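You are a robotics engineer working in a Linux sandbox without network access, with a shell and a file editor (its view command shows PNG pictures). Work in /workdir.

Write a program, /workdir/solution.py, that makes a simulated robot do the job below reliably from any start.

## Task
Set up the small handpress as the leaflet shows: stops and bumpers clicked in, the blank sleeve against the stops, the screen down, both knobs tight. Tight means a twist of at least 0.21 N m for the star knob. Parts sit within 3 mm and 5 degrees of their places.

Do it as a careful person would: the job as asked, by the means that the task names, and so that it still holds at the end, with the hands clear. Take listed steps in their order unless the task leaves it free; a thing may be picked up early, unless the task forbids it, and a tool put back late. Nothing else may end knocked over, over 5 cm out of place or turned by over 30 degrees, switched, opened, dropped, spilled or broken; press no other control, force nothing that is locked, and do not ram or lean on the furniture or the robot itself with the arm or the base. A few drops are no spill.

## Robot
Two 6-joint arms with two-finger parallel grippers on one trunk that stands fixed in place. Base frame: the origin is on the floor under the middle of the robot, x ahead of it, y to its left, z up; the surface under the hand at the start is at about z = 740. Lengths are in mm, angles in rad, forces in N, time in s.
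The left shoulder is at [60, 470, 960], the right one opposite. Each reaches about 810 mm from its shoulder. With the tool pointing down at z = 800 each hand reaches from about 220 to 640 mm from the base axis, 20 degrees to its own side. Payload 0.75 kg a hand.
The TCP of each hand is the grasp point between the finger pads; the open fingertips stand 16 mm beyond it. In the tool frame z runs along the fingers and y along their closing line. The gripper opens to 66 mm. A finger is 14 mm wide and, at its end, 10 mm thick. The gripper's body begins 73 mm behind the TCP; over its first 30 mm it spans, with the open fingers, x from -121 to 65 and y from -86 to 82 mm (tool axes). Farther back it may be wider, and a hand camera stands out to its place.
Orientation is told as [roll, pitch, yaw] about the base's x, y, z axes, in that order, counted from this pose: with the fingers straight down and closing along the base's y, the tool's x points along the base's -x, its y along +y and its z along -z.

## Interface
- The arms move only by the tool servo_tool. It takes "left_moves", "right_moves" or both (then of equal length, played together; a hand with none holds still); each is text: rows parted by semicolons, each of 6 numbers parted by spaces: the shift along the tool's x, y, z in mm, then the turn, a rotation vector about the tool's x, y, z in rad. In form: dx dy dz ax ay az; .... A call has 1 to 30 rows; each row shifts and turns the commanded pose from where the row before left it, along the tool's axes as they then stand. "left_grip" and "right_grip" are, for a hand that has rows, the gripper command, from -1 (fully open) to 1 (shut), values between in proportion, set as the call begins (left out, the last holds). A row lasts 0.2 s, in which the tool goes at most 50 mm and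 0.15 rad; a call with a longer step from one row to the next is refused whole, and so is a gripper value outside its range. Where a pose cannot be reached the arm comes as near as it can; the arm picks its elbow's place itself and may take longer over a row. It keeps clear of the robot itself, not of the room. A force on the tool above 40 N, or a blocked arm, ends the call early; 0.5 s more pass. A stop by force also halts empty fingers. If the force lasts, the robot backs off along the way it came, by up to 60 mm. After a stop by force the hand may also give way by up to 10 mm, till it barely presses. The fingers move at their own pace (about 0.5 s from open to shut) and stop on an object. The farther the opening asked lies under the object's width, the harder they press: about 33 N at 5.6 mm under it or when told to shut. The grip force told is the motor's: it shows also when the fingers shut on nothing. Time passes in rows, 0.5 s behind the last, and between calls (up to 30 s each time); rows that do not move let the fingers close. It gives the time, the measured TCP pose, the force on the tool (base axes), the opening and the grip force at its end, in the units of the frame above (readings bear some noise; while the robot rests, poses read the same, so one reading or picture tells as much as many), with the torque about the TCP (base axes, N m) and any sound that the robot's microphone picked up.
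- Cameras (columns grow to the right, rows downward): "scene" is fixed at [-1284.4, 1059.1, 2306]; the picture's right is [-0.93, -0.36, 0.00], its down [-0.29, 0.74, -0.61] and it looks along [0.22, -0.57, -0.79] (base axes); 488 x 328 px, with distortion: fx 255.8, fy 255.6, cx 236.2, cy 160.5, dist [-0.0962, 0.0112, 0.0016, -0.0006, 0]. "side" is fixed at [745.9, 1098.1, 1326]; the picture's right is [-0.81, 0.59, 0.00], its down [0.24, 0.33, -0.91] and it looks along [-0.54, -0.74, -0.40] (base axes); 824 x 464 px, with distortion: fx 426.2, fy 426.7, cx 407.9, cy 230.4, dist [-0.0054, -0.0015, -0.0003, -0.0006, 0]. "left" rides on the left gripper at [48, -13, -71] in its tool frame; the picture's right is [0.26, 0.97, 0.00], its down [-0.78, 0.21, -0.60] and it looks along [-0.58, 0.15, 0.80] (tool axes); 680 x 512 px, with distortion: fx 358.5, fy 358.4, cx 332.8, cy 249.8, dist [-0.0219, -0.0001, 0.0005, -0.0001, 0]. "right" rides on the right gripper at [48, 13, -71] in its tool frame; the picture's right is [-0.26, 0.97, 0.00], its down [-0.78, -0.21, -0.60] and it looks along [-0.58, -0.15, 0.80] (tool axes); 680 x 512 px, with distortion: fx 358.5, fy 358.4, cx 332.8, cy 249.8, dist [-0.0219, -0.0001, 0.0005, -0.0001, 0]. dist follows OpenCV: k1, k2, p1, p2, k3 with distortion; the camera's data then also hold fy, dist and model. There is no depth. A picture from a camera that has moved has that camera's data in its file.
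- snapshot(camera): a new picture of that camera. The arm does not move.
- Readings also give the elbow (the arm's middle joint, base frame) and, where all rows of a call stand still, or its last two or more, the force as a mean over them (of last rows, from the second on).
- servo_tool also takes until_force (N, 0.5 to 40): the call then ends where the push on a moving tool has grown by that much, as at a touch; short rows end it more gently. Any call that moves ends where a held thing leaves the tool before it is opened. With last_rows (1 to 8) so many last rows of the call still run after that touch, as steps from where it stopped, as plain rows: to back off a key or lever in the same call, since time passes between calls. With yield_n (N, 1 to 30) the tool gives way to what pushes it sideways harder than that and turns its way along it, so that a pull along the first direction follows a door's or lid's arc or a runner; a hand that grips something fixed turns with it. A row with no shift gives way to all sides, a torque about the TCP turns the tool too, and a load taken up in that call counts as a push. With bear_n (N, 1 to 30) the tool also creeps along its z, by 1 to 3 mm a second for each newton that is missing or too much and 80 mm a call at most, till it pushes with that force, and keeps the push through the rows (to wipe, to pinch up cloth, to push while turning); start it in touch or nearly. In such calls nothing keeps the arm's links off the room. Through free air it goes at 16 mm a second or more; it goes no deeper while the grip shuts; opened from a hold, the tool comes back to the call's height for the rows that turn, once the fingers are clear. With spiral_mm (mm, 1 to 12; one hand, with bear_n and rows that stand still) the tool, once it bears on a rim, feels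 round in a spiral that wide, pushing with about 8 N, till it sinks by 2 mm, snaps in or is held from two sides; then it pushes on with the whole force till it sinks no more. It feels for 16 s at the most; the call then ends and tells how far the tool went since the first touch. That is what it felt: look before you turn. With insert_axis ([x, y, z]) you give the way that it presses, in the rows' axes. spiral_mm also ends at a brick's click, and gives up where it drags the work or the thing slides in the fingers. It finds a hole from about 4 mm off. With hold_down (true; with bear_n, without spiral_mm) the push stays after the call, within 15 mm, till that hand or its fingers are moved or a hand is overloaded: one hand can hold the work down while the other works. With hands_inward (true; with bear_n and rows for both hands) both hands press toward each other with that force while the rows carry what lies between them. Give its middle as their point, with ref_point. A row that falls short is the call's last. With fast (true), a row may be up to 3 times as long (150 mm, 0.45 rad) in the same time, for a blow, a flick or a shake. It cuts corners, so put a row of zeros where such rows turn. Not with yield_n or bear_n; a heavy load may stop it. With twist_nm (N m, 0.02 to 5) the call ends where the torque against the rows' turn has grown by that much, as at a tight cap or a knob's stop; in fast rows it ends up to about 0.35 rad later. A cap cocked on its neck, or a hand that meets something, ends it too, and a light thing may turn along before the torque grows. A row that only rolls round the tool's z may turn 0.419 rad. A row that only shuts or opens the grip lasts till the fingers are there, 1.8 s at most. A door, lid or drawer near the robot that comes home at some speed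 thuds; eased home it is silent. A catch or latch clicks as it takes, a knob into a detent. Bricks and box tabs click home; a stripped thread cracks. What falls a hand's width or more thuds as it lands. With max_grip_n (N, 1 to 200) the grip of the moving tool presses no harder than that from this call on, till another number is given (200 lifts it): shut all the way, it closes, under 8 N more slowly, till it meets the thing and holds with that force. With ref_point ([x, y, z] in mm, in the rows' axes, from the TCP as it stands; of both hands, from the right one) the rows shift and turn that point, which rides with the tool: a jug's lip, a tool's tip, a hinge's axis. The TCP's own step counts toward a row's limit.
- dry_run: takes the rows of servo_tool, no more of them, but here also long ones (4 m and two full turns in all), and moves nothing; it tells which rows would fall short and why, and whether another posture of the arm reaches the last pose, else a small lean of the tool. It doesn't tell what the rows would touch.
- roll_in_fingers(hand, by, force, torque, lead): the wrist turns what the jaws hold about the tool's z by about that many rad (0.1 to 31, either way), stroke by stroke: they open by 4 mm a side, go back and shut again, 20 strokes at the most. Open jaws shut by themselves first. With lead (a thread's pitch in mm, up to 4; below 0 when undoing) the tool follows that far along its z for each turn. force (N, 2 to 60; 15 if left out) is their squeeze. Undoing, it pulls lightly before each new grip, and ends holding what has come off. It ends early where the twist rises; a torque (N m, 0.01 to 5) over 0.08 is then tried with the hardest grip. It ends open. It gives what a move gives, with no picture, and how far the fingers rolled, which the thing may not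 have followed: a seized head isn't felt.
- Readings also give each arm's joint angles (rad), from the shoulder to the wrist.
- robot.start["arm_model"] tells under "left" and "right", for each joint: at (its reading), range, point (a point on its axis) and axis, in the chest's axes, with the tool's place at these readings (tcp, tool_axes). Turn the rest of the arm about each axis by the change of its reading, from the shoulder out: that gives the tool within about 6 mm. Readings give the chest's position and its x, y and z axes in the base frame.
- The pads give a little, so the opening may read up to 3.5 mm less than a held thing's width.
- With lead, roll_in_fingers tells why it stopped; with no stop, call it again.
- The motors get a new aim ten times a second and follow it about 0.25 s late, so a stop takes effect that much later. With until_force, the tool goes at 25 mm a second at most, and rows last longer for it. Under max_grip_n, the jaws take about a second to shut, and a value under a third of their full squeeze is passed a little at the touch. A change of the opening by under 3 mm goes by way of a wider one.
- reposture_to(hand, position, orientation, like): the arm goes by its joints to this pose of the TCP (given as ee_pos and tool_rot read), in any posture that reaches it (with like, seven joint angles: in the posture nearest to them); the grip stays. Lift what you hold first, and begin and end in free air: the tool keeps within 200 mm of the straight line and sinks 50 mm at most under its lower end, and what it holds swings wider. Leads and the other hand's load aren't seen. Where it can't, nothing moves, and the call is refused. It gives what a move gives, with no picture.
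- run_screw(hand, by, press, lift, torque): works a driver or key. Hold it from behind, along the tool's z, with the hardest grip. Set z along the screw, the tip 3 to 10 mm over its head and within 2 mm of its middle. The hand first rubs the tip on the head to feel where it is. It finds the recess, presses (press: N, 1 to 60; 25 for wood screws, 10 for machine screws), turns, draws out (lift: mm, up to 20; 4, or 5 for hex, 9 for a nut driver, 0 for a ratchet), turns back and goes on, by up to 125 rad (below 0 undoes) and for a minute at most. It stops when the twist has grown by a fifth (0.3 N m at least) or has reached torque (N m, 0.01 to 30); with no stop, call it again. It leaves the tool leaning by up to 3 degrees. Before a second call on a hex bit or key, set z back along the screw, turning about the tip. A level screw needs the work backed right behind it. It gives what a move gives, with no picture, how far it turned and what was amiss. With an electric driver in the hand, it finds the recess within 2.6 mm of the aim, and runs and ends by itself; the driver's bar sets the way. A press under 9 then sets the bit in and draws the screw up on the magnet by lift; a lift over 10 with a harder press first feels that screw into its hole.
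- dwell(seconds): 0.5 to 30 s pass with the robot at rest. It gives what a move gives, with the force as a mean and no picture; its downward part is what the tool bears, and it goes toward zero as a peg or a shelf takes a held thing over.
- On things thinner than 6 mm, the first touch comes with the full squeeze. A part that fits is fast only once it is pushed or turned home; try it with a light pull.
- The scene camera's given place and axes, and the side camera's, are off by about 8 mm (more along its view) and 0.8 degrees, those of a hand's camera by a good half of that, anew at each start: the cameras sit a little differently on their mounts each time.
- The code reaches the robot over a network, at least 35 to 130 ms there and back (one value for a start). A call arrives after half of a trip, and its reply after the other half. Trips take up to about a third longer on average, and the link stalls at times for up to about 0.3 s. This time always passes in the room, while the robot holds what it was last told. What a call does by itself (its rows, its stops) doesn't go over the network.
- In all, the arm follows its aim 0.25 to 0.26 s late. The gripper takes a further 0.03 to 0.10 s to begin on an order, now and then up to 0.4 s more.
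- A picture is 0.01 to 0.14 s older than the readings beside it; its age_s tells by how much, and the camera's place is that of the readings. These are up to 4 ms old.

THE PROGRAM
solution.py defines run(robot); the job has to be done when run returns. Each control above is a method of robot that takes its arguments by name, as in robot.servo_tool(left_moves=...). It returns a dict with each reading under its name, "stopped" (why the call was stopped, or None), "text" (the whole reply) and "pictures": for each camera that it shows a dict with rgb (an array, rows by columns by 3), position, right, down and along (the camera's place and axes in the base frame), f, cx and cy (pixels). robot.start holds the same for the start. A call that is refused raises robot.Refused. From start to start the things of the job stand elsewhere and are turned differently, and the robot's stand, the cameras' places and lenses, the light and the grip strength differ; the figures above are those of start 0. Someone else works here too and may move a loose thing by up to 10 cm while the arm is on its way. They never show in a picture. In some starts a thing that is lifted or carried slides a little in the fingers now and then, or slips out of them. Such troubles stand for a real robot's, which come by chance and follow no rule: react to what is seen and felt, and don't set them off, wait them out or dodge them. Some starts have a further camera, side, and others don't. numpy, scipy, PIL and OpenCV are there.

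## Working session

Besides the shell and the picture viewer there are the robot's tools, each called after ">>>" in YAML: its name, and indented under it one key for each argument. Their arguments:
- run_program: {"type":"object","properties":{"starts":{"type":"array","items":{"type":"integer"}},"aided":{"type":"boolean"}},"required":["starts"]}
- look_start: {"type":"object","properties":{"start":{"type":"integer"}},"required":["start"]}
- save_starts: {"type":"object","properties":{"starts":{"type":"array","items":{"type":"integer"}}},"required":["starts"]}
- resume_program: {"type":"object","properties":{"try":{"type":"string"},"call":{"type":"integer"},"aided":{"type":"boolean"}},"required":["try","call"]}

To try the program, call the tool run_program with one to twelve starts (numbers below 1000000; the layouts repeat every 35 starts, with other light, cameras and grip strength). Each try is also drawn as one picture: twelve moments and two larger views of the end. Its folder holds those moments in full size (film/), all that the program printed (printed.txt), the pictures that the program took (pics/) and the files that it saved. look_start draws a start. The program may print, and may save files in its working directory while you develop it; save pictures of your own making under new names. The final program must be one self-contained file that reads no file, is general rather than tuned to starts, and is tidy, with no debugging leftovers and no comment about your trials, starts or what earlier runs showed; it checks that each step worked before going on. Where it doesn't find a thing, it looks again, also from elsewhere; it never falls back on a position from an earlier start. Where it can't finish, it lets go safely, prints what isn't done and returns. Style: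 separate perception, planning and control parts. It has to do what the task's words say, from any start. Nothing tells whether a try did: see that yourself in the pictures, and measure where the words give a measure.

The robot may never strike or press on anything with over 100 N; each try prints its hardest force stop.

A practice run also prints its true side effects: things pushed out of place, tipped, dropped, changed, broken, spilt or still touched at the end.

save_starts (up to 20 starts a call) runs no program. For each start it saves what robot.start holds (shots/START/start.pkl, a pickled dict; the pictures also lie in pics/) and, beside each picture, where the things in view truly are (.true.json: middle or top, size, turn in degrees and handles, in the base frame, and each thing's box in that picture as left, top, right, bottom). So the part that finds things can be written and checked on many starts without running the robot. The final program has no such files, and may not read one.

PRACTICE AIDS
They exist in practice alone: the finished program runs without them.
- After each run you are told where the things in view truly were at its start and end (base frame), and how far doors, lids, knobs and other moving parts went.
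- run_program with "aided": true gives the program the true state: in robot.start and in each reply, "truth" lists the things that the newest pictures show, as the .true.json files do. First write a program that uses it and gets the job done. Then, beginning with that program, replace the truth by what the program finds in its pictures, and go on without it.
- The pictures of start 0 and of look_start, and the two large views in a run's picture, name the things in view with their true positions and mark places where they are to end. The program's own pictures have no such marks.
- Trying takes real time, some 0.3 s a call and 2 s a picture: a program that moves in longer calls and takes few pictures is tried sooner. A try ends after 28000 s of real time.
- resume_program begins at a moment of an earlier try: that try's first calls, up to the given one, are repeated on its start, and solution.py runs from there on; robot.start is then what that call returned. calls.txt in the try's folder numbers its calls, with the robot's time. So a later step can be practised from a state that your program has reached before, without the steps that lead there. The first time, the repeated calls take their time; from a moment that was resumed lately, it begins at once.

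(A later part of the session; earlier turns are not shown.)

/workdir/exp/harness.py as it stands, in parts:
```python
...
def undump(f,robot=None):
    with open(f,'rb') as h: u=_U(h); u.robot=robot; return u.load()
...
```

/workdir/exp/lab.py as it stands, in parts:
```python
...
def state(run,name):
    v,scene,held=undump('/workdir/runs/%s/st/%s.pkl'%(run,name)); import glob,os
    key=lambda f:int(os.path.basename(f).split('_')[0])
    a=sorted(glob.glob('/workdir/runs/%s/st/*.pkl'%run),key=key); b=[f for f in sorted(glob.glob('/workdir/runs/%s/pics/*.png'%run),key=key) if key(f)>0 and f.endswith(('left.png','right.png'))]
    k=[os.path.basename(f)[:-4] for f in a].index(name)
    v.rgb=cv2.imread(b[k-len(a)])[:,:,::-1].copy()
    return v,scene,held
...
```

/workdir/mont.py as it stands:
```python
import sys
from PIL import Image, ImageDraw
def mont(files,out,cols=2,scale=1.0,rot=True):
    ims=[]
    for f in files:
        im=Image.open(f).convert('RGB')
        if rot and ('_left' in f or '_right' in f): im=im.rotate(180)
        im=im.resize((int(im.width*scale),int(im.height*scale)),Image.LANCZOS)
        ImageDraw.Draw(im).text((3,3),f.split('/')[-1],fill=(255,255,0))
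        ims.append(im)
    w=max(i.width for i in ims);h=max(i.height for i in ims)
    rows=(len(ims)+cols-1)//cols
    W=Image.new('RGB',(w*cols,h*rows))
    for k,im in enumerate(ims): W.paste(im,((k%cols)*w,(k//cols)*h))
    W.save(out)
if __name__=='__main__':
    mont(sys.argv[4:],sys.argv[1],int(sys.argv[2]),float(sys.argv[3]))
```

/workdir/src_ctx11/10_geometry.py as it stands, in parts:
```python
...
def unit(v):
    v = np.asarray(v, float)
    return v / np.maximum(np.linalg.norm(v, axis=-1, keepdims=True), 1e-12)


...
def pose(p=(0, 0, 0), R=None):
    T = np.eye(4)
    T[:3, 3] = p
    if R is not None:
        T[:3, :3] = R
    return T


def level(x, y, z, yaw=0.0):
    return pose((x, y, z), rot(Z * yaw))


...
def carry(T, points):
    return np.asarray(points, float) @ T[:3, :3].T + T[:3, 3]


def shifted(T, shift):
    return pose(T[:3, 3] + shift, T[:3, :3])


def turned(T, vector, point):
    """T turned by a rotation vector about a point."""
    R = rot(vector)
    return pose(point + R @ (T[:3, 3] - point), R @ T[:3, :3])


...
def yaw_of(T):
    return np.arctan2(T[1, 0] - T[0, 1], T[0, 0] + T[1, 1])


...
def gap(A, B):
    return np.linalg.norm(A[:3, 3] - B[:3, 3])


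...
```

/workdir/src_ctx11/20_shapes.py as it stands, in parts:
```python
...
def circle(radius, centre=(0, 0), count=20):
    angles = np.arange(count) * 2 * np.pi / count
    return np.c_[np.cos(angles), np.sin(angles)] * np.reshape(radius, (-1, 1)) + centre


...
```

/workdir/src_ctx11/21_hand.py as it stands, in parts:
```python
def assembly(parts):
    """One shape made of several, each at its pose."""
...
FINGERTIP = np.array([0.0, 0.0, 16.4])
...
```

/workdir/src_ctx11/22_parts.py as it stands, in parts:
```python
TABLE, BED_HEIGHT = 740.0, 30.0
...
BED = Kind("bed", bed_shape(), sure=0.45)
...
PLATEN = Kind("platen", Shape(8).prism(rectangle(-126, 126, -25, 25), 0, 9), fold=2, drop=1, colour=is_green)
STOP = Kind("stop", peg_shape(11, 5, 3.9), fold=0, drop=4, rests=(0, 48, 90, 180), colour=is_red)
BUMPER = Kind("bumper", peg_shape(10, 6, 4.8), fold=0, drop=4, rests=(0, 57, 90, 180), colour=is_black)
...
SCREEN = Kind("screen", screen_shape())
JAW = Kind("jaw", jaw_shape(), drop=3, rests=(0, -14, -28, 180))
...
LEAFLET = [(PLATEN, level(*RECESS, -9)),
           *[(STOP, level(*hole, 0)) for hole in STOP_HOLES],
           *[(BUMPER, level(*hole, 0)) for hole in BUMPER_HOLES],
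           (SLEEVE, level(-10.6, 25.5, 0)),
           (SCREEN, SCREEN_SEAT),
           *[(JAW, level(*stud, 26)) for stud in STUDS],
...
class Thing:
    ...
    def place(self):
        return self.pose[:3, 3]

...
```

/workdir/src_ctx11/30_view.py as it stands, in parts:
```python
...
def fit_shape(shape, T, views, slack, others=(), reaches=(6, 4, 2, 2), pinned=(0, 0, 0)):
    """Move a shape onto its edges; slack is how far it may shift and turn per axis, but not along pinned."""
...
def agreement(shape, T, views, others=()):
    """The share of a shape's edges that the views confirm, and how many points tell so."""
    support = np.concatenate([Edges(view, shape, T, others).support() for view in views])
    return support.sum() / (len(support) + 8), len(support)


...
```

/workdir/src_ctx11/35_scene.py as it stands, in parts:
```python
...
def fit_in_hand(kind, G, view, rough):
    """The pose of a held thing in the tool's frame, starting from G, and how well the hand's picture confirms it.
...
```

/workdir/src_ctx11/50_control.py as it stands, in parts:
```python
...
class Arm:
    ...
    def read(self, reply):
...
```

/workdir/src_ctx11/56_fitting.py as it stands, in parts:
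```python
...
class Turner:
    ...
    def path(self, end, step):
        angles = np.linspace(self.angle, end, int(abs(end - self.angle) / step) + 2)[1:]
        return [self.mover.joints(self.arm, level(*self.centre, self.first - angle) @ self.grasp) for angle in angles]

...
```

```bash
cd /workdir; R=runs/055_start53; python3 mont.py v/a.png 3 0.6 $R/o096_bed.jpg $R/o108_bed.jpg $R/o115_bed.jpg $R/o052_bed.jpg runs/055_start37/o039_bed.jpg runs/055_start69/o061_bed.jpg; for a in "53 s5 s6" "37 s5 s6"; do set -- $a; awk "/^CHECKPOINT $2/{p=1} /^CHECKPOINT $3/{p=0} p" runs/055_start$1/log.txt | grep -v "drag" | sed 's/  */ /g; s/\[ /[/g; s/ \]/]/g' | cut -c1-135 | head -30; done
```

```text
CHECKPOINT s5 349 515.6
leg bumper [673.35 -159.79 747.88] 6.8 staged t 516
 reach bumper right tilt 35 50.0 [1.93 -0.82 -0.01 0.01 0. 0.] 0.62 0.57
 inhand [-0.95 -0.19 -0.56 0.05 0.53 -0.14] 0.67 open 18.6
leg bumper [675.43 -161.38 776.55] 5.1 held staged t 526
 inhand [0.05 -0.02 0.02 0.08 0.1 -0.21] 0.63 open 18.6
 bed [1.08 1.69 -0.84 -0.02 0.08 1.] 0.65
 set [0.66 -0.77 -0.02 -0.2 -0.77 -0.22]
leg bumper [442.23 54.13 776.28] 2.6 t 539
 reach bumper left tilt 45 50.0 [-1.26 -2.47 -0.05 0.03 0.01 0.] 0.53 0.56
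 inhand [-0.42 0.02 -0.2 0.01 0.12 -0.07] 0.54 open 18.8
leg bumper [439.58 53.92 799.81] 1.7 held t 557
 inhand [-0.13 0.06 0.39 0. 1.26 -0.03] 0.56 open 18.8
 bed [-2.71 1.23 1.41 0.05 -0.09 -0.95] 0.51
 tap 0 2 [1.25 4.25] [0.43 3.39] [1.27 3.43 -0.01] [1.66 3.39 0.06]
 tap 1 2 [0. 0.] [-0.12 -0.44] [0.85 -0.26 -0.17] [1.25 -0.33 -0.23]
 tap 2 2 [-0.25 0.75] [-0.03 0.19] [0.07 -1.08 -0.11] [0.29 -1.26 -0.09]
 tap 3 1 [-0.75 1.] [-0.77 1.87] [-0.56 1.56 -0.46] [-0.63 1.51 -0.3]
 tap 4 1 [-1.5 -0.25] [-2.03 0.23] [-2.95 -0.33 -0.07] [-2.95 -0.35 0.12]
 tap 5 1 [1.25 1.] [1.48 0.88] [1.62 1.49 -0.] [1.77 1.4 -0.07]
 tap 6 1 [-1.25 -1.25] [-1.68 -2.03] [-1.22 -2.48 -0.14] [-1.06 -2.8 -0.22]
SETBACK Failure('the bumper does not go in') t 609 413 
 recognise bed 0.78 [0.74 -2.05 -2.46 -0.03 -0.33 -0.18]
 bed [0.01 -0.04 0.14 -0.01 -0.41 0.01] 0.81
leg bumper [324.76 474.51 988.88] 1.7 held t 626
 inhand [-0.01 0.01 0. -0.02 0.11 0.05] 0.62 open 18.8
 bed [-0.39 -1. 2.16 -0.02 0.26 -0.06] 0.75
 tap 0 1 [1.25 4.25] [2.17 4.47] [1.93 4.07 -0.02] [1.86 3.87 -0.09]
 tap 1 2 [0. 0.] [0.04 -0.37] [0.33 -0.2 -0.94] [0.23 -0.1 -5.1]
 found bumper left 1 [0.23 -0.1 -5.1] -0.09 [0.83 -0.12 -0.54]
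CHECKPOINT s5 291 451.1
leg bumper [622.29 -130.01 755.41] 3.8 t 451
 reach bumper right tilt 30 28.0 [-0.21 0.47 0.01 -0. -0.01 0.] 0.56 0.60
SETBACK Failure('the right arm was stopped in row 6 (right hand): the force on the tool passed its limit at 41 N (the readings are from
 recognise bed 0.78 [0.18 0.56 -0.31 -0.1 0.04 0.09]
 bed [-0.09 -0.06 0.11 -0.15 0.08 0.03] 0.79
 recognise bumper 0.68 [2.7 2.02 0.48 0.05 -3.53 0.91]
 miss bumper [292.27 -186.67 -13.21 0.14 -3.63 0.]
leg bumper [624.78 -127.52 755.89] 3.1 t 487
 reach bumper right tilt 35 33.0 [0.55 -0.18 -0.05 -0. 0.01 -0.] 0.60 0.52
 inhand [-4.37 -0.06 -2.42 0.08 1.53 -0.24] 0.34 open 18.7
leg bumper [628.55 -132.17 785.94] 3.2 held staged t 502
 inhand [0.07 -0.02 0.04 0.11 0.02 -0.35] 0.35 open 18.7
 bed [-2.07 0.03 -0.42 0.08 -0.02 0.08] 0.73
 set [1.47 0.38 3.4 0.44 0.13 0.03]
leg bumper [377.67 56.07 776.45] 0.8 t 517
 reach bumper left tilt 0 50.0 [0.83 4.03 0.01 0. 0.02 -0.] 0.72 0.67
 inhand [-0.38 0.06 -0.21 0.01 -0.12 -0.] 0.52 open 18.4
leg bumper [378.62 63.73 797.61] 0.6 held t 532
 inhand [0.01 0.03 0.01 0.03 -0.02 0.] 0.50 open 18.4
 bed [2.26 0.21 0.29 0.06 -0.06 -0.1] 0.74
 tap 0 1 [2.25 4.] [3.04 3.05] [3.69 2.53 0.12] [4.43 2.11 0.34]
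 tap 1 3 [0. 0.] [0.63 0.09] [1.07 -0.44 0.32] [1.29 -1.39 -0.3]
 tap 2 2 [-0.75 0.] [-1.05 1.2] [0.11 0.42 0.14] [0.66 0.56 0.1]
 tap 3 1 [-0.75 -0.75] [-0.41 -0.18] [0.17 -0.79 1.02] [1.37 -2.21 0.19]
 tap 4 3 [-1.25 -0.75] [-1.78 -0.32] [-1.49 -0.27 0.29] [0.05 0.2 -0.28]
 tap 5 1 [0.5 2.] [0.47 2.42] [1.47 1.89 0.05] [2.34 1.13 0.14]
 tap 6 1 [-1. -1.75] [-1.21 -1.2] [-0.3 -0.24 -1.06] [0.79 -0.76 -1.75]
SETBACK Failure('the bumper does not go in') t 592 385 
 recognise bed 0.73 [-1.26 -0.67 0.13 -0.35 0.14 0.23]
```

View /workdir/v/a.png

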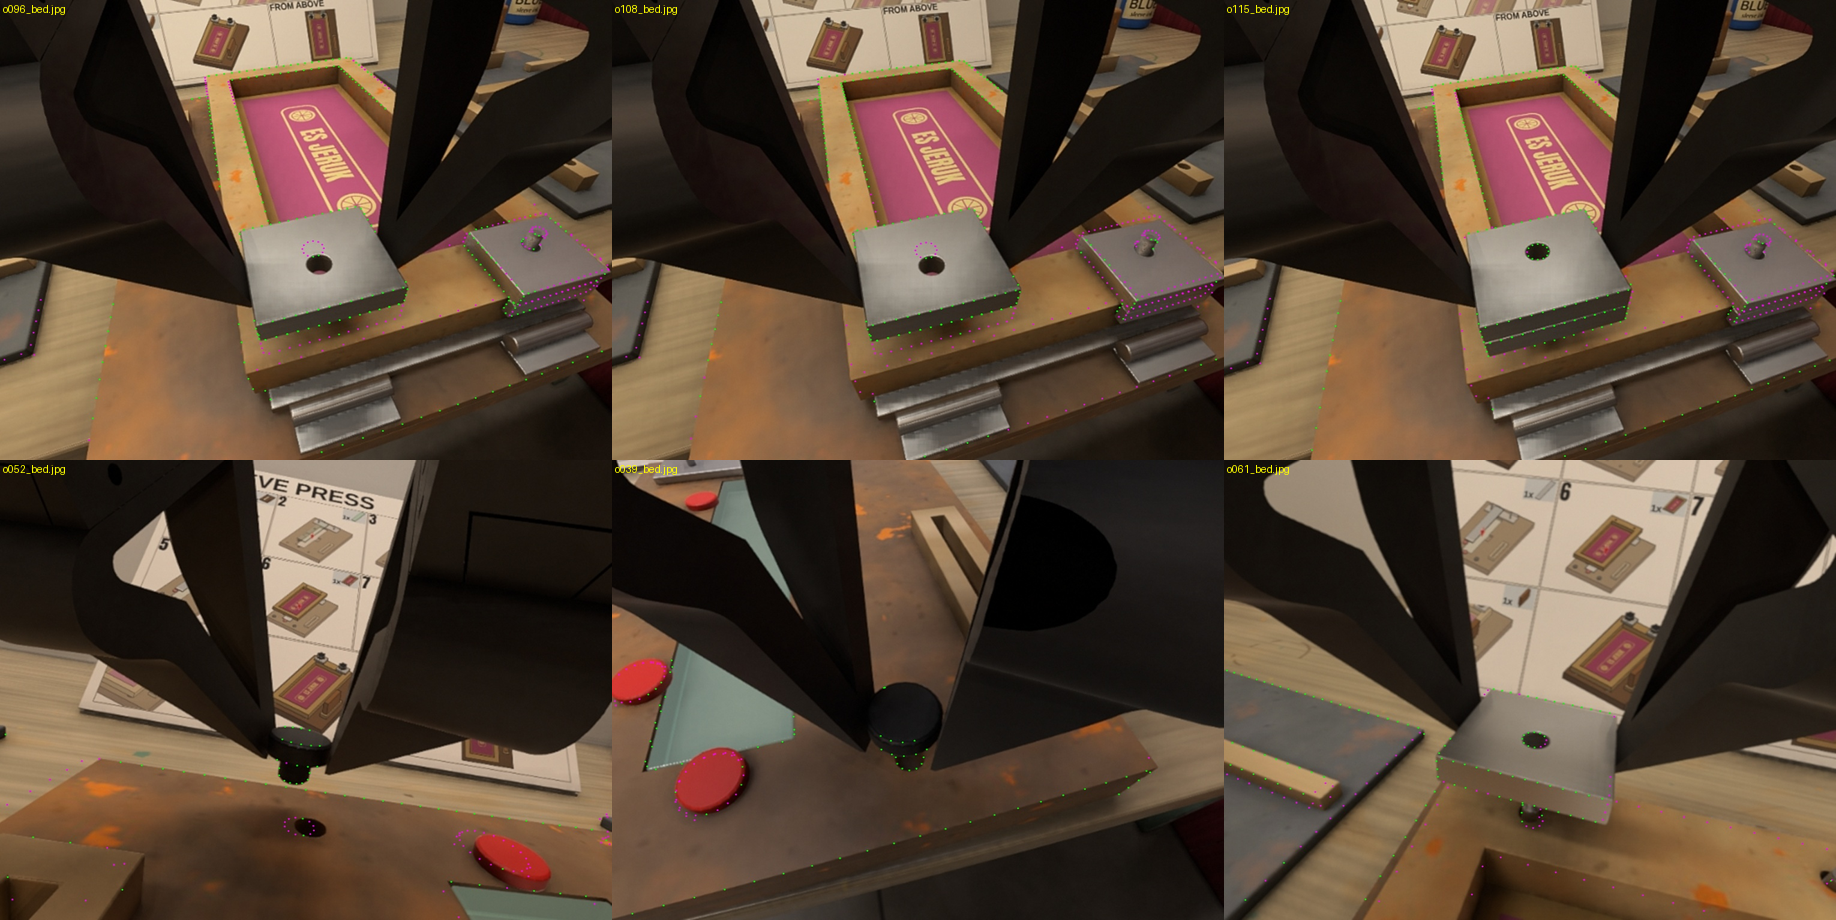

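```bash
cd /workdir; cat exp/dev.py; cat > exp/jf.py <<'EOF'
import sys; A_=sys.argv[1:]; sys.argv=sys.argv[:1]
exec(open('/workdir/exp/dev.py').read())
import glob,os
log=lambda *a:None
FL=turned(np.eye(4),np.pi*Z,np.array([3.15,0,0]))
for run in A_:
    out=[]
    for f in sorted(glob.glob(f'runs/{run}/st/*.pkl'),key=lambda f:int(os.path.basename(f).split('_')[0])):
        name=os.path.basename(f)[:-4]; w,scene,held=undump(f); a=int('right' in name)
        if held[a][0] is None or held[a][0].kind is not JAW: continue
        v,scene,held=state(run,name); th,G,style=held[a]
        T,s=fit_in_hand(JAW,G,v,style.rough)
        own=copy.copy(v); own.pose=v.eye.mount
        F=fit_shape(JAW.shape,T@FL,[own],(1,.3,1,.01,.02,.02),(),(4,2,2),unit(FINGERTIP-own.origin)); s2=agreement(JAW.shape,F,[own])[0]
        s=agreement(JAW.shape,T,[own])[0]
        out.append('%s:%.2f/%+.2f%s'%(name[:-4],s,s2-s,'*' if s2>s else ''))
    print(run,*out,flush=True)
EOF
export OMP_NUM_THREADS=1 OPENBLAS_NUM_THREADS=1; (python3 exp/jf.py $(cd runs; ls -d 055_*) > /tmp/a.txt 2>&1 & python3 exp/jf.py $(cd runs; ls -d 053_*) > /tmp/b.txt 2>&1; wait); cat /tmp/a.txt /tmp/b.txt
```

```text
import sys,pickle,glob
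import numpy as np
for _f in sorted(glob.glob('/workdir/src/*.py'))+['/workdir/exp/harness.py','/workdir/exp/lab.py']: exec(compile(open(_f).read(),_f,'exec'))
055_start37 610_r:0.67/-0.05 613_r:0.64/-0.00 632_:0.66/-0.10 634_:0.59/-0.13
055_start44 426_r:0.54/+0.02* 429_r:0.60/+0.02* 449_:0.67/-0.19 478_:0.57/-0.07 481_:0.64/-0.19 542_r:0.08/-0.03 546_r:0.20/-0.07 584_r:0.60/-0.22 587_r:0.71/-0.22
055_start47 457_r:0.73/-0.12 460_r:0.74/-0.13 485_r:0.69/-0.08 487_r:0.68/-0.10
055_start50 509_r:0.60/-0.08 511_r:0.65/-0.08 528_:0.59/-0.13 531_:0.72/-0.17 611_:0.68/-0.12 614_:0.70/-0.20 654_:0.66/-0.21 806_r:0.73/-0.09 869_r:0.80/-0.07 871_r:0.80/-0.09 893_:0.77/-0.08 896_:0.75/-0.14 969_:0.78/-0.22 972_:0.74/-0.18
055_start53 622_r:0.68/-0.07 624_r:0.63/-0.04 654_r:0.56/+0.14* 657_r:0.58/+0.15* 700_r:0.60/+0.15* 760_r:0.57/+0.14* 763_r:0.61/+0.15* 806_r:0.61/+0.14* 871_r:0.72/-0.08 873_r:0.72/-0.05
055_start57 612_r:0.57/-0.04 614_r:0.62/-0.08 632_:0.58/-0.09 634_:0.59/-0.03 670_r:0.77/-0.11 672_r:0.75/-0.05 689_r:0.49/-0.11 692_r:0.53/-0.15
055_start62 413_r:0.68/-0.03 415_r:0.70/-0.04 437_:0.76/-0.16 439_:0.73/-0.19 512_r:0.56/-0.01 514_r:0.76/-0.10 530_r:0.75/-0.13 533_r:0.60/-0.11
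055_start69 386_r:0.67/-0.09 389_r:0.66/-0.06 408_:0.59/-0.11 410_:0.61/-0.14 453_:0.70/-0.12 505_r:0.11/-0.04 509_r:0.04/-0.00 546_r:0.60/-0.14 573_r:0.63/-0.11 575_r:0.60/-0.26
053_start70 628_r:0.48/+0.03* 631_r:0.53/+0.05* 652_:0.69/-0.10 654_:0.74/-0.16 684_r:0.69/-0.08 686_r:0.53/-0.14 703_r:0.75/-0.15 706_r:0.71/-0.14 750_r:0.71/-0.15
053_start71 425_r:0.75/-0.06 428_r:0.64/-0.07 444_:0.75/-0.03 475_:0.59/-0.11 477_:0.61/-0.17 535_:0.64/-0.09 537_:0.55/+0.01* 564_r:0.65/-0.19 567_r:0.68/-0.18
053_start77 420_r:0.60/-0.02 423_r:0.67/-0.05 443_:0.64/-0.11 445_:0.67/-0.15 518_r:0.66/-0.14 520_r:0.70/-0.19 539_r:0.68/-0.16 541_r:0.68/-0.22
053_start81 426_r:0.66/-0.07 429_r:0.67/-0.02 450_:0.74/-0.15 452_:0.62/-0.06 483_r:0.23/-0.06 487_r:0.04/-0.00 503_r:0.66/-0.10 506_r:0.66/-0.14
053_start82
053_start86 736_r:0.45/-0.10 739_r:0.32/+0.08* 756_:0.62/-0.11 758_:0.66/-0.18 820_r:0.65/-0.11 822_r:0.71/-0.05 840_r:0.58/-0.06 843_r:0.65/-0.14 889_r:0.65/-0.13
053_start88 544_r:0.67/-0.05 546_r:0.61/-0.02 600_r:0.66/-0.08 602_r:0.63/-0.07
053_start93 510_r:0.74/-0.13 512_r:0.78/-0.15 528_:0.72/-0.12 530_:0.64/-0.12 588_r:0.66/-0.07 590_r:0.76/-0.04 607_:0.57/-0.13 609_:0.66/-0.08
053_start99 424_r:0.60/-0.06 427_r:0.69/-0.05 446_:0.79/-0.16 448_:0.69/-0.20 482_r:0.65/-0.17 484_r:0.66/-0.14 500_:0.75/-0.20 502_:0.74/-0.20 544_:0.74/-0.19
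```

```bash
cd /workdir; cat src/33_find.py | sed -n 100,161p
```

```text
                continue
            cells, spots, outline = np.flatnonzero(chosen), self.spots[chosen], kind.shape.from_above(rest)
            span = 2 * np.pi / ((kind.fold or 6) if abs(np.sin(tilt)) < 0.01 else 1)
            for yaw in np.linspace(0, span, int(span * radius / (5 * blur)) + 2)[1:]:
                scores = self.match(*(part @ rot(-Z * yaw) for part in outline), cells, edges)
                for _ in range(count):
                    x, y = spots[scores.argmax()]
                    found.append((scores.max(), np.array([x, y]), level(x, y, 0, yaw) @ rest))
                    scores[(np.abs(spots[:, 0] - x) < 12) & (np.abs(spots[:, 1] - y) < 12)] = -1
        groups = []
        for score, spot, T in sorted(found, key=lambda guess: -guess[0]):
            group = next((poses for centre, poses in groups if np.abs(spot - centre).max() < 12), None)
            if group is None and len(groups) < count:
                groups.append((spot, [T]))
            elif group and len(group) < 6 and not any(kind.alike(T, other) for other in group):
                group.append(T)
        return [poses for _, poses in groups]


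def judge(kind, T, views, things):
    """Fit a guess to the views, at its own tilt unless another is clearly better. Returns the merit and the pose."""
    corners = carry(T, kind.shape.corners())
    views = [view for view in views if view.shows(corners).any()]
    others = [(thing.shape, thing.pose) for thing in things if gap(thing.pose, T) < 320]
    if not views:
        return 0.0, T
    small, fits = np.ptp(corners, axis=0).max() < 70, []
    for tilt, penalty in ((0.002, 0.0), (0.2 if small else 0.03, 0.04)):
        T = fit_shape(kind.shape, T, views, (3, 3, 2, tilt, tilt, 0.2 if small else 0.03), others,
                      (5, 3, 2, 2) if small or fits else (9, 6, 4, 2, 2))
        column = carry(T, kind.shape.solids[0].corners.mean(0)) + np.outer(np.arange(0, 15 if small else 0.5, 0.9), Z)
        buried = sum(any(shape.distance(carry(inverse(S), column + aside)).min() < 0 for shape, S in others)
                     for aside in raised(circle(4, count=4), 0)) > 2
        fits.append((0.0 if buried else confirmation(kind.shape, T, views, others) - penalty, T))
        if fits[0][0] < 0.2:
            break
    merit, T = max(fits, key=lambda fit: fit[0])
    if kind in (STOP, BUMPER) and merit > 0.4 and T[2, 2] > 0.95:
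        # The head looks the same either way up, so the pose that explains more edges wins.
        flipped = judge(kind, T @ pose(kind.shape.corners()[:, 2].max() * Z, rot(X * np.pi)), views, things)
        return max((merit, T), flipped, key=lambda fit: agreement(kind.shape, fit[1], views, others)[1] * fit[0] ** 1.5)
    return merit, T


def search(kind, relief, things, ground, tone, rises, count=1, hints=()):
    """The poses of up to so many things of a kind among those that are known, the surest first."""
    finds = [judge(kind, T, relief.views, things) for T in hints]
    for poses in relief.guesses(kind, ground, tone, rises, count + 2 + 2 * (kind.colour is None)):
        if len(kind.rests) == 1 and kind.fold == 1:
            poses = [poses[0], poses[0] @ level(0, 0, 0, np.pi)]
        fits = [judge(kind, T, relief.views, things) for T in poses[:2]]
        if max(fit[0] for fit in fits) > 0.3:
            fits += [judge(kind, T, relief.views, things) for T in poses[2:]]
        finds.append(max(fits, key=lambda fit: fit[0]))
    best, apart = [], 0.8 * np.ptp(kind.shape.corners(), axis=0)[:2].min()
    for merit, T in sorted(finds, key=lambda find: -find[0]):
        if all(gap(T, other) > apart for _, other in best):
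            best.append((merit, T))
    log("  search", kind.name, *["%.2f %s t%.0f y%.0f" % (m, T[:3, 3].round(), tilt_of(T) / DEG, yaw_of(T) / DEG) for m, T in best[:count + 1]])
    return [T for merit, T in best[:count] if merit > kind.sure]
```

```bash
cd /workdir; cat > exp/bf.py <<'EOF'
import sys; A_=sys.argv[1:]; sys.argv=sys.argv[:1]
exec(open('/workdir/exp/dev.py').read())
import glob,os,re
log=lambda *a:None
def nums(s): return np.array(re.findall(r'-?\d+\.?\d*',s),float)
def new(scene,v,mode):
    bed=scene.bed; T0=level(*bed.place[:2],scene.table+BED_HEIGHT,yaw_of(bed.pose))
    fitted=[o for o in scene.things if o.seat is not None and o.kind in mode[0]]
    shape=assembly([(BED.shape,np.eye(4))]+[(o.shape,o.seat) for o in fitted])
    others=[(o.shape,o.pose) for o in scene.things if o is not bed and o not in fitted and gap(o.pose,bed.pose)<320]
    fits=[]
    for d in [(0,0)]+(list(circle(3.5,count=4)) if mode[1] else []):
        T=fit_shape(shape,shifted(T0,(*d,0)),[v],(2.5,2.5,mode[2],.002,.002,.017),others,(8,5,3,2))
        fits.append((agreement(shape,T,[v],others)[0]-0.004*np.linalg.norm((T-T0)[:3,3]),T))
    return max(fits,key=lambda f:f[0])
rows=[]
for run in A_:
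    L=open(f'runs/{run}/log.txt').read().split('\n'); seeks=[]; 
    for i,l in enumerate(L):
        if l.startswith('leg '): kind=l.split()[1]
        if l.startswith('  tap 0'): seeks.append([kind,None,None])
        if l.startswith('  tap'): last=l; seeks[-1][2]=nums(l)[8] if seeks[-1][2] is None else seeks[-1][2]
        if l.startswith('  found'): n=nums(last); seeks[-1][1]=(n[4:6]+n[6:8])/2
    seeks=[s for s in seeks if s[0] in('stop','bumper','jaw')]
    aims=[]
    for f in sorted(glob.glob(f'runs/{run}/st/*.pkl'),key=lambda f:int(os.path.basename(f).split('_')[0])):
        name=os.path.basename(f)[:-4]; w,scene,held=undump(f); a=int('right' in name); th=held[a][0]
        if th is None or th.kind not in(STOP,BUMPER,JAW): continue
        for k,seat in LEAFLET:
            d=th.place-(scene.bed.pose@seat)[:3,3]
            if k is th.kind and np.linalg.norm(d[:2])<14 and 15<d[2]<45: aims.append((name,seat,th.kind))
    if len(aims)!=len(seeks): print(run,'mismatch',len(aims),len(seeks)); continue
    for (name,seat,kind),(kn,truth,surf) in zip(aims,seeks):
        v,scene,held=state(run,name); p=seat[:3,3]+(15*Z if kind is JAW else 0); res=[]; t0=time.time()
        for mode in (((),0,.7),((),1,.7),((PLATEN,STOP,BUMPER,SCREEN),1,.7),((PLATEN,STOP,BUMPER,SCREEN),1,1.5)):
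            s,T=new(scene,v,mode); res.append((s,carry(T,p)))
        o=res[0][1]
        print(run[4:],name[:-4],kn,'truth',None if truth is None else truth.round(1),'%.1f'%surf,'|',*['%.2f %s'%(s,(q-o).round(1)) for s,q in res],flush=True)
        if truth is not None and surf>-2.5: rows.append([np.r_[truth,surf]-(q-o) for s,q in res])
rows=np.array(rows); print('rms',np.sqrt((rows**2).mean(0)),len(rows))
EOF
export OMP_NUM_THREADS=1 OPENBLAS_NUM_THREADS=1; time (python3 exp/bf.py $(cd runs; ls -d 055_*) > /tmp/a.txt 2>&1 & python3 exp/bf.py $(cd runs; ls -d 053_*) > /tmp/b.txt 2>&1; wait); cat /tmp/a.txt /tmp/b.txt | sed 's/  */ /g; s/\[ /[/g; s/ \]/]/g; s/\[0. 0. 0.\]//' | awk '/None/ || !/truth/' 
```

```text
start37 347_ bumper truth None 0.1 | 0.73  0.73 [0. 0. -0.] 0.61 [0.1 0.2 -0.3] 0.62 [0.1 0.2 -0.4]
start50 531_ jaw truth None 2.6 | 0.51  0.56 [2.9 0.4 0.] 0.58 [1.7 0.3 1.1] 0.57 [1.7 0.2 1.1]
start50 614_ jaw truth None 2.2 | 0.45  0.45 [0. 0. 0.] 0.58 [0.2 -0. 0.7] 0.59 [-0.2 -0.2 0.9]
start50 654_ jaw truth None 2.0 | 0.61  0.61 [0. 0. 0.] 0.58 [-0.6 -0.5 1.1] 0.58 [-0.5 -0.3 1.]
start50 896_ jaw truth None 3.3 | 0.55  0.55 [0. 0. 0.] 0.58 [-0.4 -0.4 0.7] 0.58 [-0.5 -0.4 0.7]
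start53 382_ bumper truth None -0.0 | 0.50  0.68 [0.4 -3.8 -0.4] 0.61 [0.9 -3.6 -0.7] 0.60 [0.9 -3.6 -0.7]
start53 657_r jaw truth None -0.8 | 0.52  0.52 [0. 0. 0.] 0.78 [0.1 0.6 -1.1] 0.78 [0.1 0.6 -1.1]
start53 700_r jaw truth None -0.7 | 0.37  0.51 [-1.5 0.8 -1.2] 0.77 [-1.4 1.5 -2.3] 0.77 [-1.4 1.5 -2.4]
start53 763_r jaw truth None -0.7 | 0.37  0.37 [0. 0. 0.] 0.78 [-1.4 1.5 -2.3] 0.78 [-1.4 1.6 -2.4]
start53 806_r jaw truth None -1.3 | 0.30  0.48 [-1.8 -0.7 0.6] 0.78 [-1.5 0.5 -1.3] 0.78 [-1.5 0.6 -1.4]
start69 410_ jaw truth None 0.5 | 0.46  0.53 [2. 0.4 -0.6] 0.59 [1.5 0.5 0.3] 0.61 [1.4 0.4 0.3]
rms [[0.84 0.93 0.97]
 [1.03 1.34 1.]
 [0.92 0.98 0.91]
 [0.91 0.97 0.91]] 54
start70 156_r stop truth None -0.1 | 0.14  0.77 [-1.2 4.3 1.5] 0.74 [-1.2 4.2 1.5] 0.73 [-1.2 4. 1.7]
start70 200_r stop truth None -0.5 | 0.19  0.77 [-0.5 4.5 1.1] 0.75 [-0.6 4.4 1.1] 0.75 [-0.5 4.3 1.2]
start70 706_r jaw truth None -0.7 | 0.62  0.66 [1.6 -0.2 -0.3] 0.65 [1.5 -0.3 0.2] 0.65 [1.6 -0.3 0.2]
053_start86 mismatch 11 10
start93 258_r bumper truth None -0.6 | 0.68  0.69 [0. 0.1 -0.1] 0.62 [0.2 0.6 -0.5] 0.61 [0.3 0.7 -0.6]
start99 502_ jaw truth None 1.1 | 0.46  0.46 [0. 0. 0.] 0.52 [-0.6 -0.6 1.2] 0.52 [-0.7 -0.6 1.3]
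rms [[0.79 0.67 0.97]
 [0.8 0.86 0.97]
 [0.75 0.78 0.95]
 [0.78 0.77 1.03]] 54
real	0m52.637s
user	1m37.840s
sys	0m0.468s
```

```bash
cd /workdir; f(){ awk "/^CHECKPOINT $2 /{p=1} /^CHECKPOINT $3 /{p=0} p" runs/055_start$1/log.txt | grep -v "drag\|anchor" | sed 's/  */ /g; s/\[ /[/g; s/ \]/]/g' | awk '/^ stroke /{n++; l=$0; if(/torque/||n<2) print; next} {if(n>1) print " ..."n" strokes, last:" l; n=0; print}' | cut -c1-125; }; f 44 s11 s99 | head -120
```

```text
CHECKPOINT s11 832 1387.9
leg knob [390.92 -264.55 747.51] 3.4 t 1388
 reach knob right tilt 50 61.5 [0.29 -1.44 0.24 -0.1 -0.09 0.43] 0.64 0.35
 inhand [-1.32 0.06 -0.71 -0.11 -0.3 0.42] 0.39 open 30.8
leg knob [388.36 -267.13 775.89] 2.1 held t 1409
 inhand [0.4 0.13 -1.15 0.06 1.56 -0.29] 0.38 open 30.8
 bed [0.64 0.11 -0.48 -0.17 -0.02 0.87] 0.50
 stud [0.4 0.47 0.01 -0.25 -0.18 -1.36] 0.43
 tap 0 7 [0. 0.] [2.47 0.23] [1.94 1.18 2.07] [3.12 1.57 1.95]
 tied? [-6.48 7.73 0.79]
 tap 1 1 [-0.75 -1.] [0.49 -0.92] [0.17 -0.39 2.2] [0.16 -0.33 2.11]
 tied? [-0.97 -0.45 1.93]
 found knob right 1 [-1.1 -2.13 2.91] 1.95 [0.52 0.76 -0.4]
 bed [-1.25 0.02 1.05 -0.03 -0.03 -0.8] 0.51
 recognise knob 0.71 [-0.34 -0.48 -3.23 -0.81 -1.34 56.76]
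 miss knob [0.31 -0.63 5.81 -0.54 -0.6 0.]
 reach knob right tilt 50 61.5 [1.13 1.48 0.05 0.08 -0.09 1.85] 0.72 0.53
 strokes 50.0 55.0
 stroke 55 [622.49 -18.02 811.57] 
 stroke 10 [620.78 -22.37 805.86] stopped in row 3 (right hand): the torque grew by the amount asked; the commanded pose is n
 stroke 23 [621.76 -22.01 805.86] stopped in row 23 (right hand): the torque grew by the amount asked; the commanded pose is 
 stroke 1 [621.37 -20.62 805.86] stopped in row 3 (right hand): the torque grew by the amount asked; the commanded pose is no
 ...42 strokes, last: stroke 1 [621.37 -20.62 805.86] stopped in row 3 (right hand): the torque grew by the amount asked; the
 bed [-2.72 3.24 -0.69 0.04 -0.02 -1.49] 0.29
 recognise knob 0.50 [-1.11 -3.92 -2.27 0.03 -1.44 27.57]
 search knob 0.78 [618. -28. 805.] t0 y29 0.28 [600. -48. 805.] t0 y32
 miss knob [-3.89 -10.08 -0.4 0.03 0.05 -0.]
SETBACK Failure('the knob has stopped short of its jaw') t 1788 1072 
 recognise bed 0.77 [-2.8 -4.44 -1.93 -0.03 -0.32 -1.91]
 bed [0.74 -0.49 -0.19 0.11 -0.23 0.01] 0.84
 bed [0.42 1.88 1.83 -0.21 0.16 0.17] 0.55
 recognise knob 0.53 [1.22 -2.83 -2.63 -0.01 -0.01 3.16]
 miss knob [-0.08 -5.81 -2.81 0.08 0.07 0.]
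leg knob [618.81 -30.89 802.84] 2.7 t 1813
 reach knob right tilt 50 61.5 [2.34 9.36 0.12 0.05 -0.01 -2.17] 0.43 0.24
 inhand [-3.35 -0.07 -0.35 0.1 -4.28 -0.67] 0.30 open 30.4
leg knob [620.27 -24.94 805.61] 1.7 held t 1833
 inhand [1.26 -0.15 0.67 -0.11 -0.58 0.02] 0.22 open 30.2
 bed [0.89 0.01 -0.66 0.09 0.07 0.15] 0.09
 stud [-1.86 0.03 -0. 0.04 0.08 1.22] 0.29
 tap 0 1 [0. 0.] [-0.32 -0.79] [0.32 -3.51 -7.79]
 tied? [-0.19 -0.08 0.31]
 found knob right 0 [3.24 -5.45 -7.19] 0.00 [0.44 0.83 -0.33]
 bed [-3.1 0.63 -0.83 0.1 0.08 -0.83] 0.17
 recognise knob 0.36 [-6.03 4.12 -5.89 1.04 0.45 44.29]
 search knob 0.68 [614. -36. 806.] t0 y18 0.25 [743. -134. 753.] t90 y80
 miss knob [-4.57 -10.43 0.03 0.09 0.07 0.]
leg knob [614.37 -35.57 805.68] 2.7 t 1863
 reach knob right tilt 50 61.5 [0.83 0.91 0.14 0.03 -0.14 -0.23] 0.66 0.60
 inhand [-1.37 0.02 0.69 0.11 -3.51 -0.3] 0.52 open 29.8
leg knob [612.89 -39.5 806.36] 1.7 held t 1886
 inhand [0.47 -0.01 0.24 0.13 -0.33 -0.07] 0.55 open 29.8
 bed [-0.38 -0. -0.78 0.1 0.07 -0.06] 0.08
 stud [-2.74 -5.78 0.01 0.09 -0.05 2.53] 0.47
 tap 0 5 [0. 0.] [-0.45 -1.63] [-1. -1.77 -6.8]
 tied? [-0.08 0.06 0.21]
 found knob right 0 [-0.53 -2.04 -6.58] 0.00 [0.45 0.81 -0.38]
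 bed [-3.65 2.14 -1.13 0.11 0.09 -0.28] 0.22
 recognise knob 0.60 [-1.45 -0.24 -1.22 -0.24 0.9 45.15]
 miss knob [-3.82 -8.89 1.26 -1.16 -0.35 -0.]
leg knob [615.1 -34.02 806.91] 2.8 t 1911
 reach knob right tilt 50 61.5 [-0.75 -1.3 -0. 0.1 0. 0.14] 0.63 0.45
 inhand [-1.61 0.21 2.99 0.21 -3.9 0.26] 0.48 open 29.6
leg knob [613.23 -37.2 806.26] 2.2 held t 1927
 inhand [0.92 0.04 0.52 0.35 -2.08 -0.31] 0.45 open 29.8
 bed [-2. -0. -0.91 0.11 0.09 -0.63] 0.32
 stud [-3.16 -7. 0.01 -0. -0.32 1.43] 0.67
 tap 0 3 [0. 0.] [-1.36 0.21] [-1.41 -1.84 -6.23]
 tied? [-0.5 -0.47 0.5]
 found knob right 0 [0.92 -0.79 -6.08] 0.00 [0.54 0.71 -0.45]
SETBACK Failure('the knob slipped from the fingers') t 1944 1181 
 recognise bed 0.65 [-3.67 -4.36 0.67 0.02 0.18 -1.22]
 bed [-0.35 -0.52 -0.94 0. -0.02 0.09] 0.78
 bed [0.55 -0.33 0.32 -0.04 -0.04 0.03] 0.54
 recognise knob 0.16 [-0.27 0.15 -0.47 -0.19 0.12 46.49]
 search knob 0.69 [614. -34. 806.] t0 y73 0.26 [598. 55. 802.] t0 y30
 miss knob [-0.42 -0.76 0.17 0.04 0.04 -0.]
 reach knob right tilt 50 61.5 [0.62 1.01 -0.05 0.08 -0.04 0.51] 0.67 0.64
 strokes 50.0 75.0
 stroke 2 [614.68 -32.64 805.74] stopped in row 2 (right hand): the torque grew by the amount asked; the commanded pose is no
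 stroke 13 [615.08 -32.85 805.7] stopped in row 13 (right hand): the torque grew by the amount asked; the commanded pose is n
 stroke 8 [615.04 -32.83 805.68] stopped in row 9 (right hand): the torque grew by the amount asked; the commanded pose is no
 ...3 strokes, last: stroke 8 [615.04 -32.83 805.68] stopped in row 9 (right hand): the torque grew by the amount asked; the 
 bed [0.49 -0.24 -0.3 0.01 0.02 0.17] 0.77
 recognise knob 0.75 [-0.44 -0.24 -0.01 -0.05 -0.06 11.49]
 miss knob [-0.88 -0.23 0.39 -0.03 -0.03 -0.]
 skew [-1.28 -0.47 0.74 -0.08 -0.29 2.92] 0.71
CHECKPOINT s12 1227 2015.9
leg squeegee [623.99 -304.63 752.02] 0.7 t 2016
 reach squeegee right tilt 10 48.0 [-0.47 -1.71 0. 0.04 0.06 0.79] 0.62 0.50
 inhand [-0.1 0.09 -0.04 0.38 -0.59 0.11] 0.69 open 17.1
leg squeegee [624.56 -306.4 783.23] 0.3 held t 2027
 inhand [-0.01 -0.01 -0. -0.06 -0.11 0.08] 0.68 open 17.1
 bed [0. 0.11 -0.5 0.02 0.03 -0.09] 0.49
SETBACK Failure('the left arm was held back') t 2039 1243 
 recognise bed 0.81 [-0.6 0.58 -1.19 -0.03 -0.28 -0.23]
 bed [0.34 -0.5 -0.27 0.09 -0.24 0.14] 0.90
leg squeegee [316.51 -469.88 938.35] 0.3 held t 2057
 inhand [-0.01 0. -0.01 0. -0.09 -0.04] 0.69 open 17.1
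 bed [0. 0.01 1.46 -0.09 0.24 0.13] 0.50
 bed [0.2 0.07 -1.21 0.08 -0.1 -0.27] 0.83
 watched 2 [0.76 0.52 -2.06 0.47 -0.84 0.23] 0.62
 tap 0 2 [0. 4.5] [0.46 2.8] [1.25 3.64 0.67] [1.63 4.09 0.67]
 tap 1 1 [0. 0.] [-0.47 -0.69] [-0.6 -0.17 -1.53] [-2.03 -0.25 -7.32]
 found squeegee right 1 [-2.03 -0.25 -7.32] 0.67 [0.36 -0.07 -0.93]
 squeegee left 0.6108045909190878
 bed [-0.83 -0.1 2.73 0.01 -0.06 0.09] 0.80
 recognise squeegee 0.70 [1.35 -0.24 0.71 -0.01 -0.01 -0.18]
 miss squeegee [2.63 1.35 -1.34 0.52 0.68 0.3]
leg squeegee [417.63 -97.35 764.57] 0.4 t 2104
 reach squeegee right tilt 0 48.0 [-0.5 -0.08 -0.02 -0.08 0.02 -0.2] 0.55 0.58
 inhand [-0.3 0.05 -0.16 0.22 -1.55 -0.32] 0.67 open 17.2
leg squeegee [415.68 -98.76 790.29] 0.2 held t 2114
 inhand [-0.05 0. -0.03 0.01 -0.08 -0.01] 0.68 open 17.2
 bed [-0.37 -0.26 -1.59 -0.09 0.16 0.06] 0.62
SETBACK Failure('the left arm was held back') t 2122 1295 
 recognise bed 0.80 [0.7 0.7 -1.06 -0.17 -0.3 -0.08]
 bed [0.33 -0.48 -0.21 -0.02 -0.25 0.1] 0.88
leg squeegee [326.29 -474.3 932.43] 0.2 held t 2139
 inhand [-0.04 0. -0.02 -0. -0.08 0.12] 0.67 open 17.2
```

```bash
cd /workdir; f(){ awk "/^CHECKPOINT $2 /{p=1} /^CHECKPOINT $3 /{p=0} p" runs/055_start$1/log.txt | grep -v "drag\|anchor" | sed 's/  */ /g; s/\[ /[/g; s/ \]/]/g' | cut -c1-125; }; f 44 s12 s99 | tail -32 | head -22; echo; f 57 s7 s8 | head -50; grep -n "^1243 \|^1242 " runs/055_start44/trace.txt | cut -c1-600; grep "^1276 " runs/055_start53/trace.txt | cut -c1-500
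```

```text
SETBACK Failure('the left arm was held back') t 2122 1295 
 recognise bed 0.80 [0.7 0.7 -1.06 -0.17 -0.3 -0.08]
 bed [0.33 -0.48 -0.21 -0.02 -0.25 0.1] 0.88
leg squeegee [326.29 -474.3 932.43] 0.2 held t 2139
 inhand [-0.04 0. -0.02 -0. -0.08 0.12] 0.67 open 17.2
 bed [0.35 0.19 1.39 0.01 0.24 -0.06] 0.61
 bed [-0.35 0.09 -1.49 0.07 -0.09 -0.1] 0.79
 watched 2 [0.31 0.23 -2.09 0.47 -0.36 0.26] 0.61
 tap 0 2 [0. 4.5] [1.66 3.91] [0.87 3.32 0.64] [0.4 2.96 0.35]
 tap 1 1 [0. 0.] [0.67 -0.63] [-0.6 -1.48 0.29] [-2.22 -2.04 -0.58]
 tap 2 2 [-0.25 0.5] [-0.11 -0.11] [-0.61 -0.92 0.08] [-0.21 -1.11 0.28]
 tap 3 2 [-0.25 1.] [-0.57 0.96] [-1.96 0.47 -0.43] [-2.51 0.76 -0.52]
 tap 4 1 [1. 0.75] [1.83 2.1] [2.46 2.06 0.73] [0.96 0.72 0.49]
 tap 5 0 [-0.75 0.25] [0.05 0.05] [-1.2 -0.82 1.73] [-1.56 -0.63 1.43]
 tap 6 2 [1.75 -0.5] [1.41 -1.38] [1.5 -0.34 1.58] [1.12 -0.71 0.18]
SETBACK Failure('the squeegee does not go in') t 2205 1347 
 recognise bed 0.82 [-0.43 0.08 0.73 -0.05 -0.2 0.07]
 bed [0.38 -0.47 -0.28 0.1 -0.21 0.07] 0.91
leg squeegee [323.52 -470.76 932.12] 0.2 held t 2221
 inhand [-2.78 0. -1.58 0.07 -2.4 0.05] 0.66 open 17.2
 bed [0.15 0.07 1.01 -0.1 0.21 -0.01] 0.62
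 bed [-0.09 0.54 -1.26 0.06 -0.11 -0.1] 0.84

CHECKPOINT s7 382 568.3
leg screen [482.43 311.09 758.63] 0.6 t 568
 reach screen left tilt 5 52.0 [0.13 0.31 0.15 -0.02 -0.13 0.02] 0.84 0.79
 inhand [-1.05 0.09 2.69 -0.38 1.46 -0.65] 0.64 open 21.8
leg screen [479.48 312.68 780.31] 0.3 held t 582
 inhand [-0.87 0.27 4.65 -0.19 1.22 -0.21] 0.69 open 21.8
 bed [0. 0. -0.52 0.28 -0.04 0.] 0.00
 bed [0.4 0.31 0.11 0.26 -0.09 0.09] 0.82
 watched 2 [-3.24 -0.18 1.5 -0.24 -2.55 -1.16] 0.76
 screen at [2.02 -1.1 0.85]
 screen at [2.45 -0.43 -6.36]
 inhand [-2.17 0.43 4.96 -0.37 0.06 -1.47] 0.66 open 21.8
 bed [-0.01 -0.14 -0.31 0.01 0.02 -0.06] 0.84
 watched 2 [-0.99 -1. 4.22 0.05 -3.31 -1.21] 0.78
 holes [3.78 -0.24 36.47]
 screen at [0.72 -0.89 -0.17]
 screen at [0.65 -0.27 -6.36]
 inhand [1.09 -0.16 0.67 0.12 -1.84 -0.04] 0.75 open 21.8
 bed [0.17 0.18 0.06 -0. 0.01 -0.04] 0.84
 watched 2 [1.31 0.45 1.28 -0.1 0.5 -0.03] 0.80
 holes [0.66 -0.04 32.07]
 screen at [0.27 -0.87 3.57]
 screen at [2.43 2.37 -4.47]
 inhand [-2.05 0.41 4.07 -0.27 0.21 -0.98] 0.66 open 21.8
 bed [0.01 -0.06 0.15 -0.01 -0.02 0.06] 0.82
 watched 2 [-1.38 -0.6 3.63 -0.07 -2.68 -1.03] 0.81
 holes [3.36 1.27 35.49]
 screen at [0.96 1.25 0.98]
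 screen at [0.72 -0.66 -4.71]
 inhand [-2.15 0.47 3.32 -0.2 0.24 -1.] 0.69 open 21.8
 bed [0.15 0.16 -0.2 0.01 0. -0.07] 0.86
 watched 2 [-1.37 -0.2 3.18 -0.23 -2.25 -0.84] 0.80
 holes [0.98 -0.15 34.64]
SETBACK Failure('the screen does not go on the studs') t 675 456 
SETBACK Failure('the screen slipped from the fingers') t 687 462 
 recognise bed 0.77 [-0.67 -0.75 0. -0.23 0.05 -0.02]
 bed [-0.26 0.01 -0.11 -0.25 -0.03 0.] 0.79
 recognise screen 0.06 [-0.45 0.42 0.21 0. 0.01 -0.77]
 search screen 0.42 [372. 460. 748.] t4 y12 0.10 [336. 399. 985.] t6 y3
 search screen 0.31 [373. 460. 746.] t2 y12 0.02 [337. 400. 984.] t6 y3
SETBACK Failure('the screen is not to be found') t 756 510 
 recognise bed 0.73 [0.37 0.07 0.58 -0.1 0.03 0.07]
 bed [-0.2 0.03 -0.16 -0.25 -0. 0.] 0.75
 recognise screen 0.07 [-1.17 2.29 -2.41 0. 0.01 1.24]
 search screen 0.41 [372. 461. 748.] t3 y12 0.06 [336. 401. 984.] t6 y2
 search screen 0.80 [373. 460. 756.] t7 y12 0.06 [337. 398. 985.] t6 y3
 miss screen [-49.15 481.81 -18.68 -3.16 -5.58 11.1]
leg screen [372.97 459.96 755.74] 0.9 t 858
 reach screen left tilt -5 52.0 [-0.37 0.09 -0.18 0.18 0.09 0.1] 0.81 0.71
 inhand [-1.76 0.25 3.89 -0.34 2.08 -0.9] 0.72 open 21.7
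1010:1242 l 17 q  1.15  0.50  1.36 -0.20  1.09  0.55 | dq 1151.1  780.2 -709.5 -197.4 -245.7  554.4 | lag   91.4   54.2  -80.3  -24.0  -18.2   51.7 | sag    2.3  -18.4    4.1    1.0   -8.5    2.4 | play    0.0   15.7    7.0    4.9    6.1    3.2 | ['left hand out of reach, approached as far as the arm can: row 15 (row 15: the arm would meet the other arm; short by 8.0 mm and 0.017 rad)']
1011:1243 l  3 q  1.15  0.50  1.36 -0.20  1.09  0.55 | dq   -0.1    1.1   -1.9   -1.4   -0.5    2.5 | lag   91.5   53.1  -78.4  -22.5  -17.7   49.2 | sag    2.3  -18.4    4.1    1.0   -8.5    2.4 | play    0.0   15.7    7.0    4.9    6.1    3.2 | []
1276 r  3 q  0.98  0.69  1.04 -0.16  1.10  0.29 | dq   -0.2   -0.4    0.7   -0.9   -3.9    2.4 | lag  103.9   43.2  -46.6 -119.3  -44.1  382.7 | sag   -3.0  -13.4  -13.9   -0.1   -1.8   -1.4 | play    0.5   10.5    7.2    2.4    3.5    2.5 | []
```

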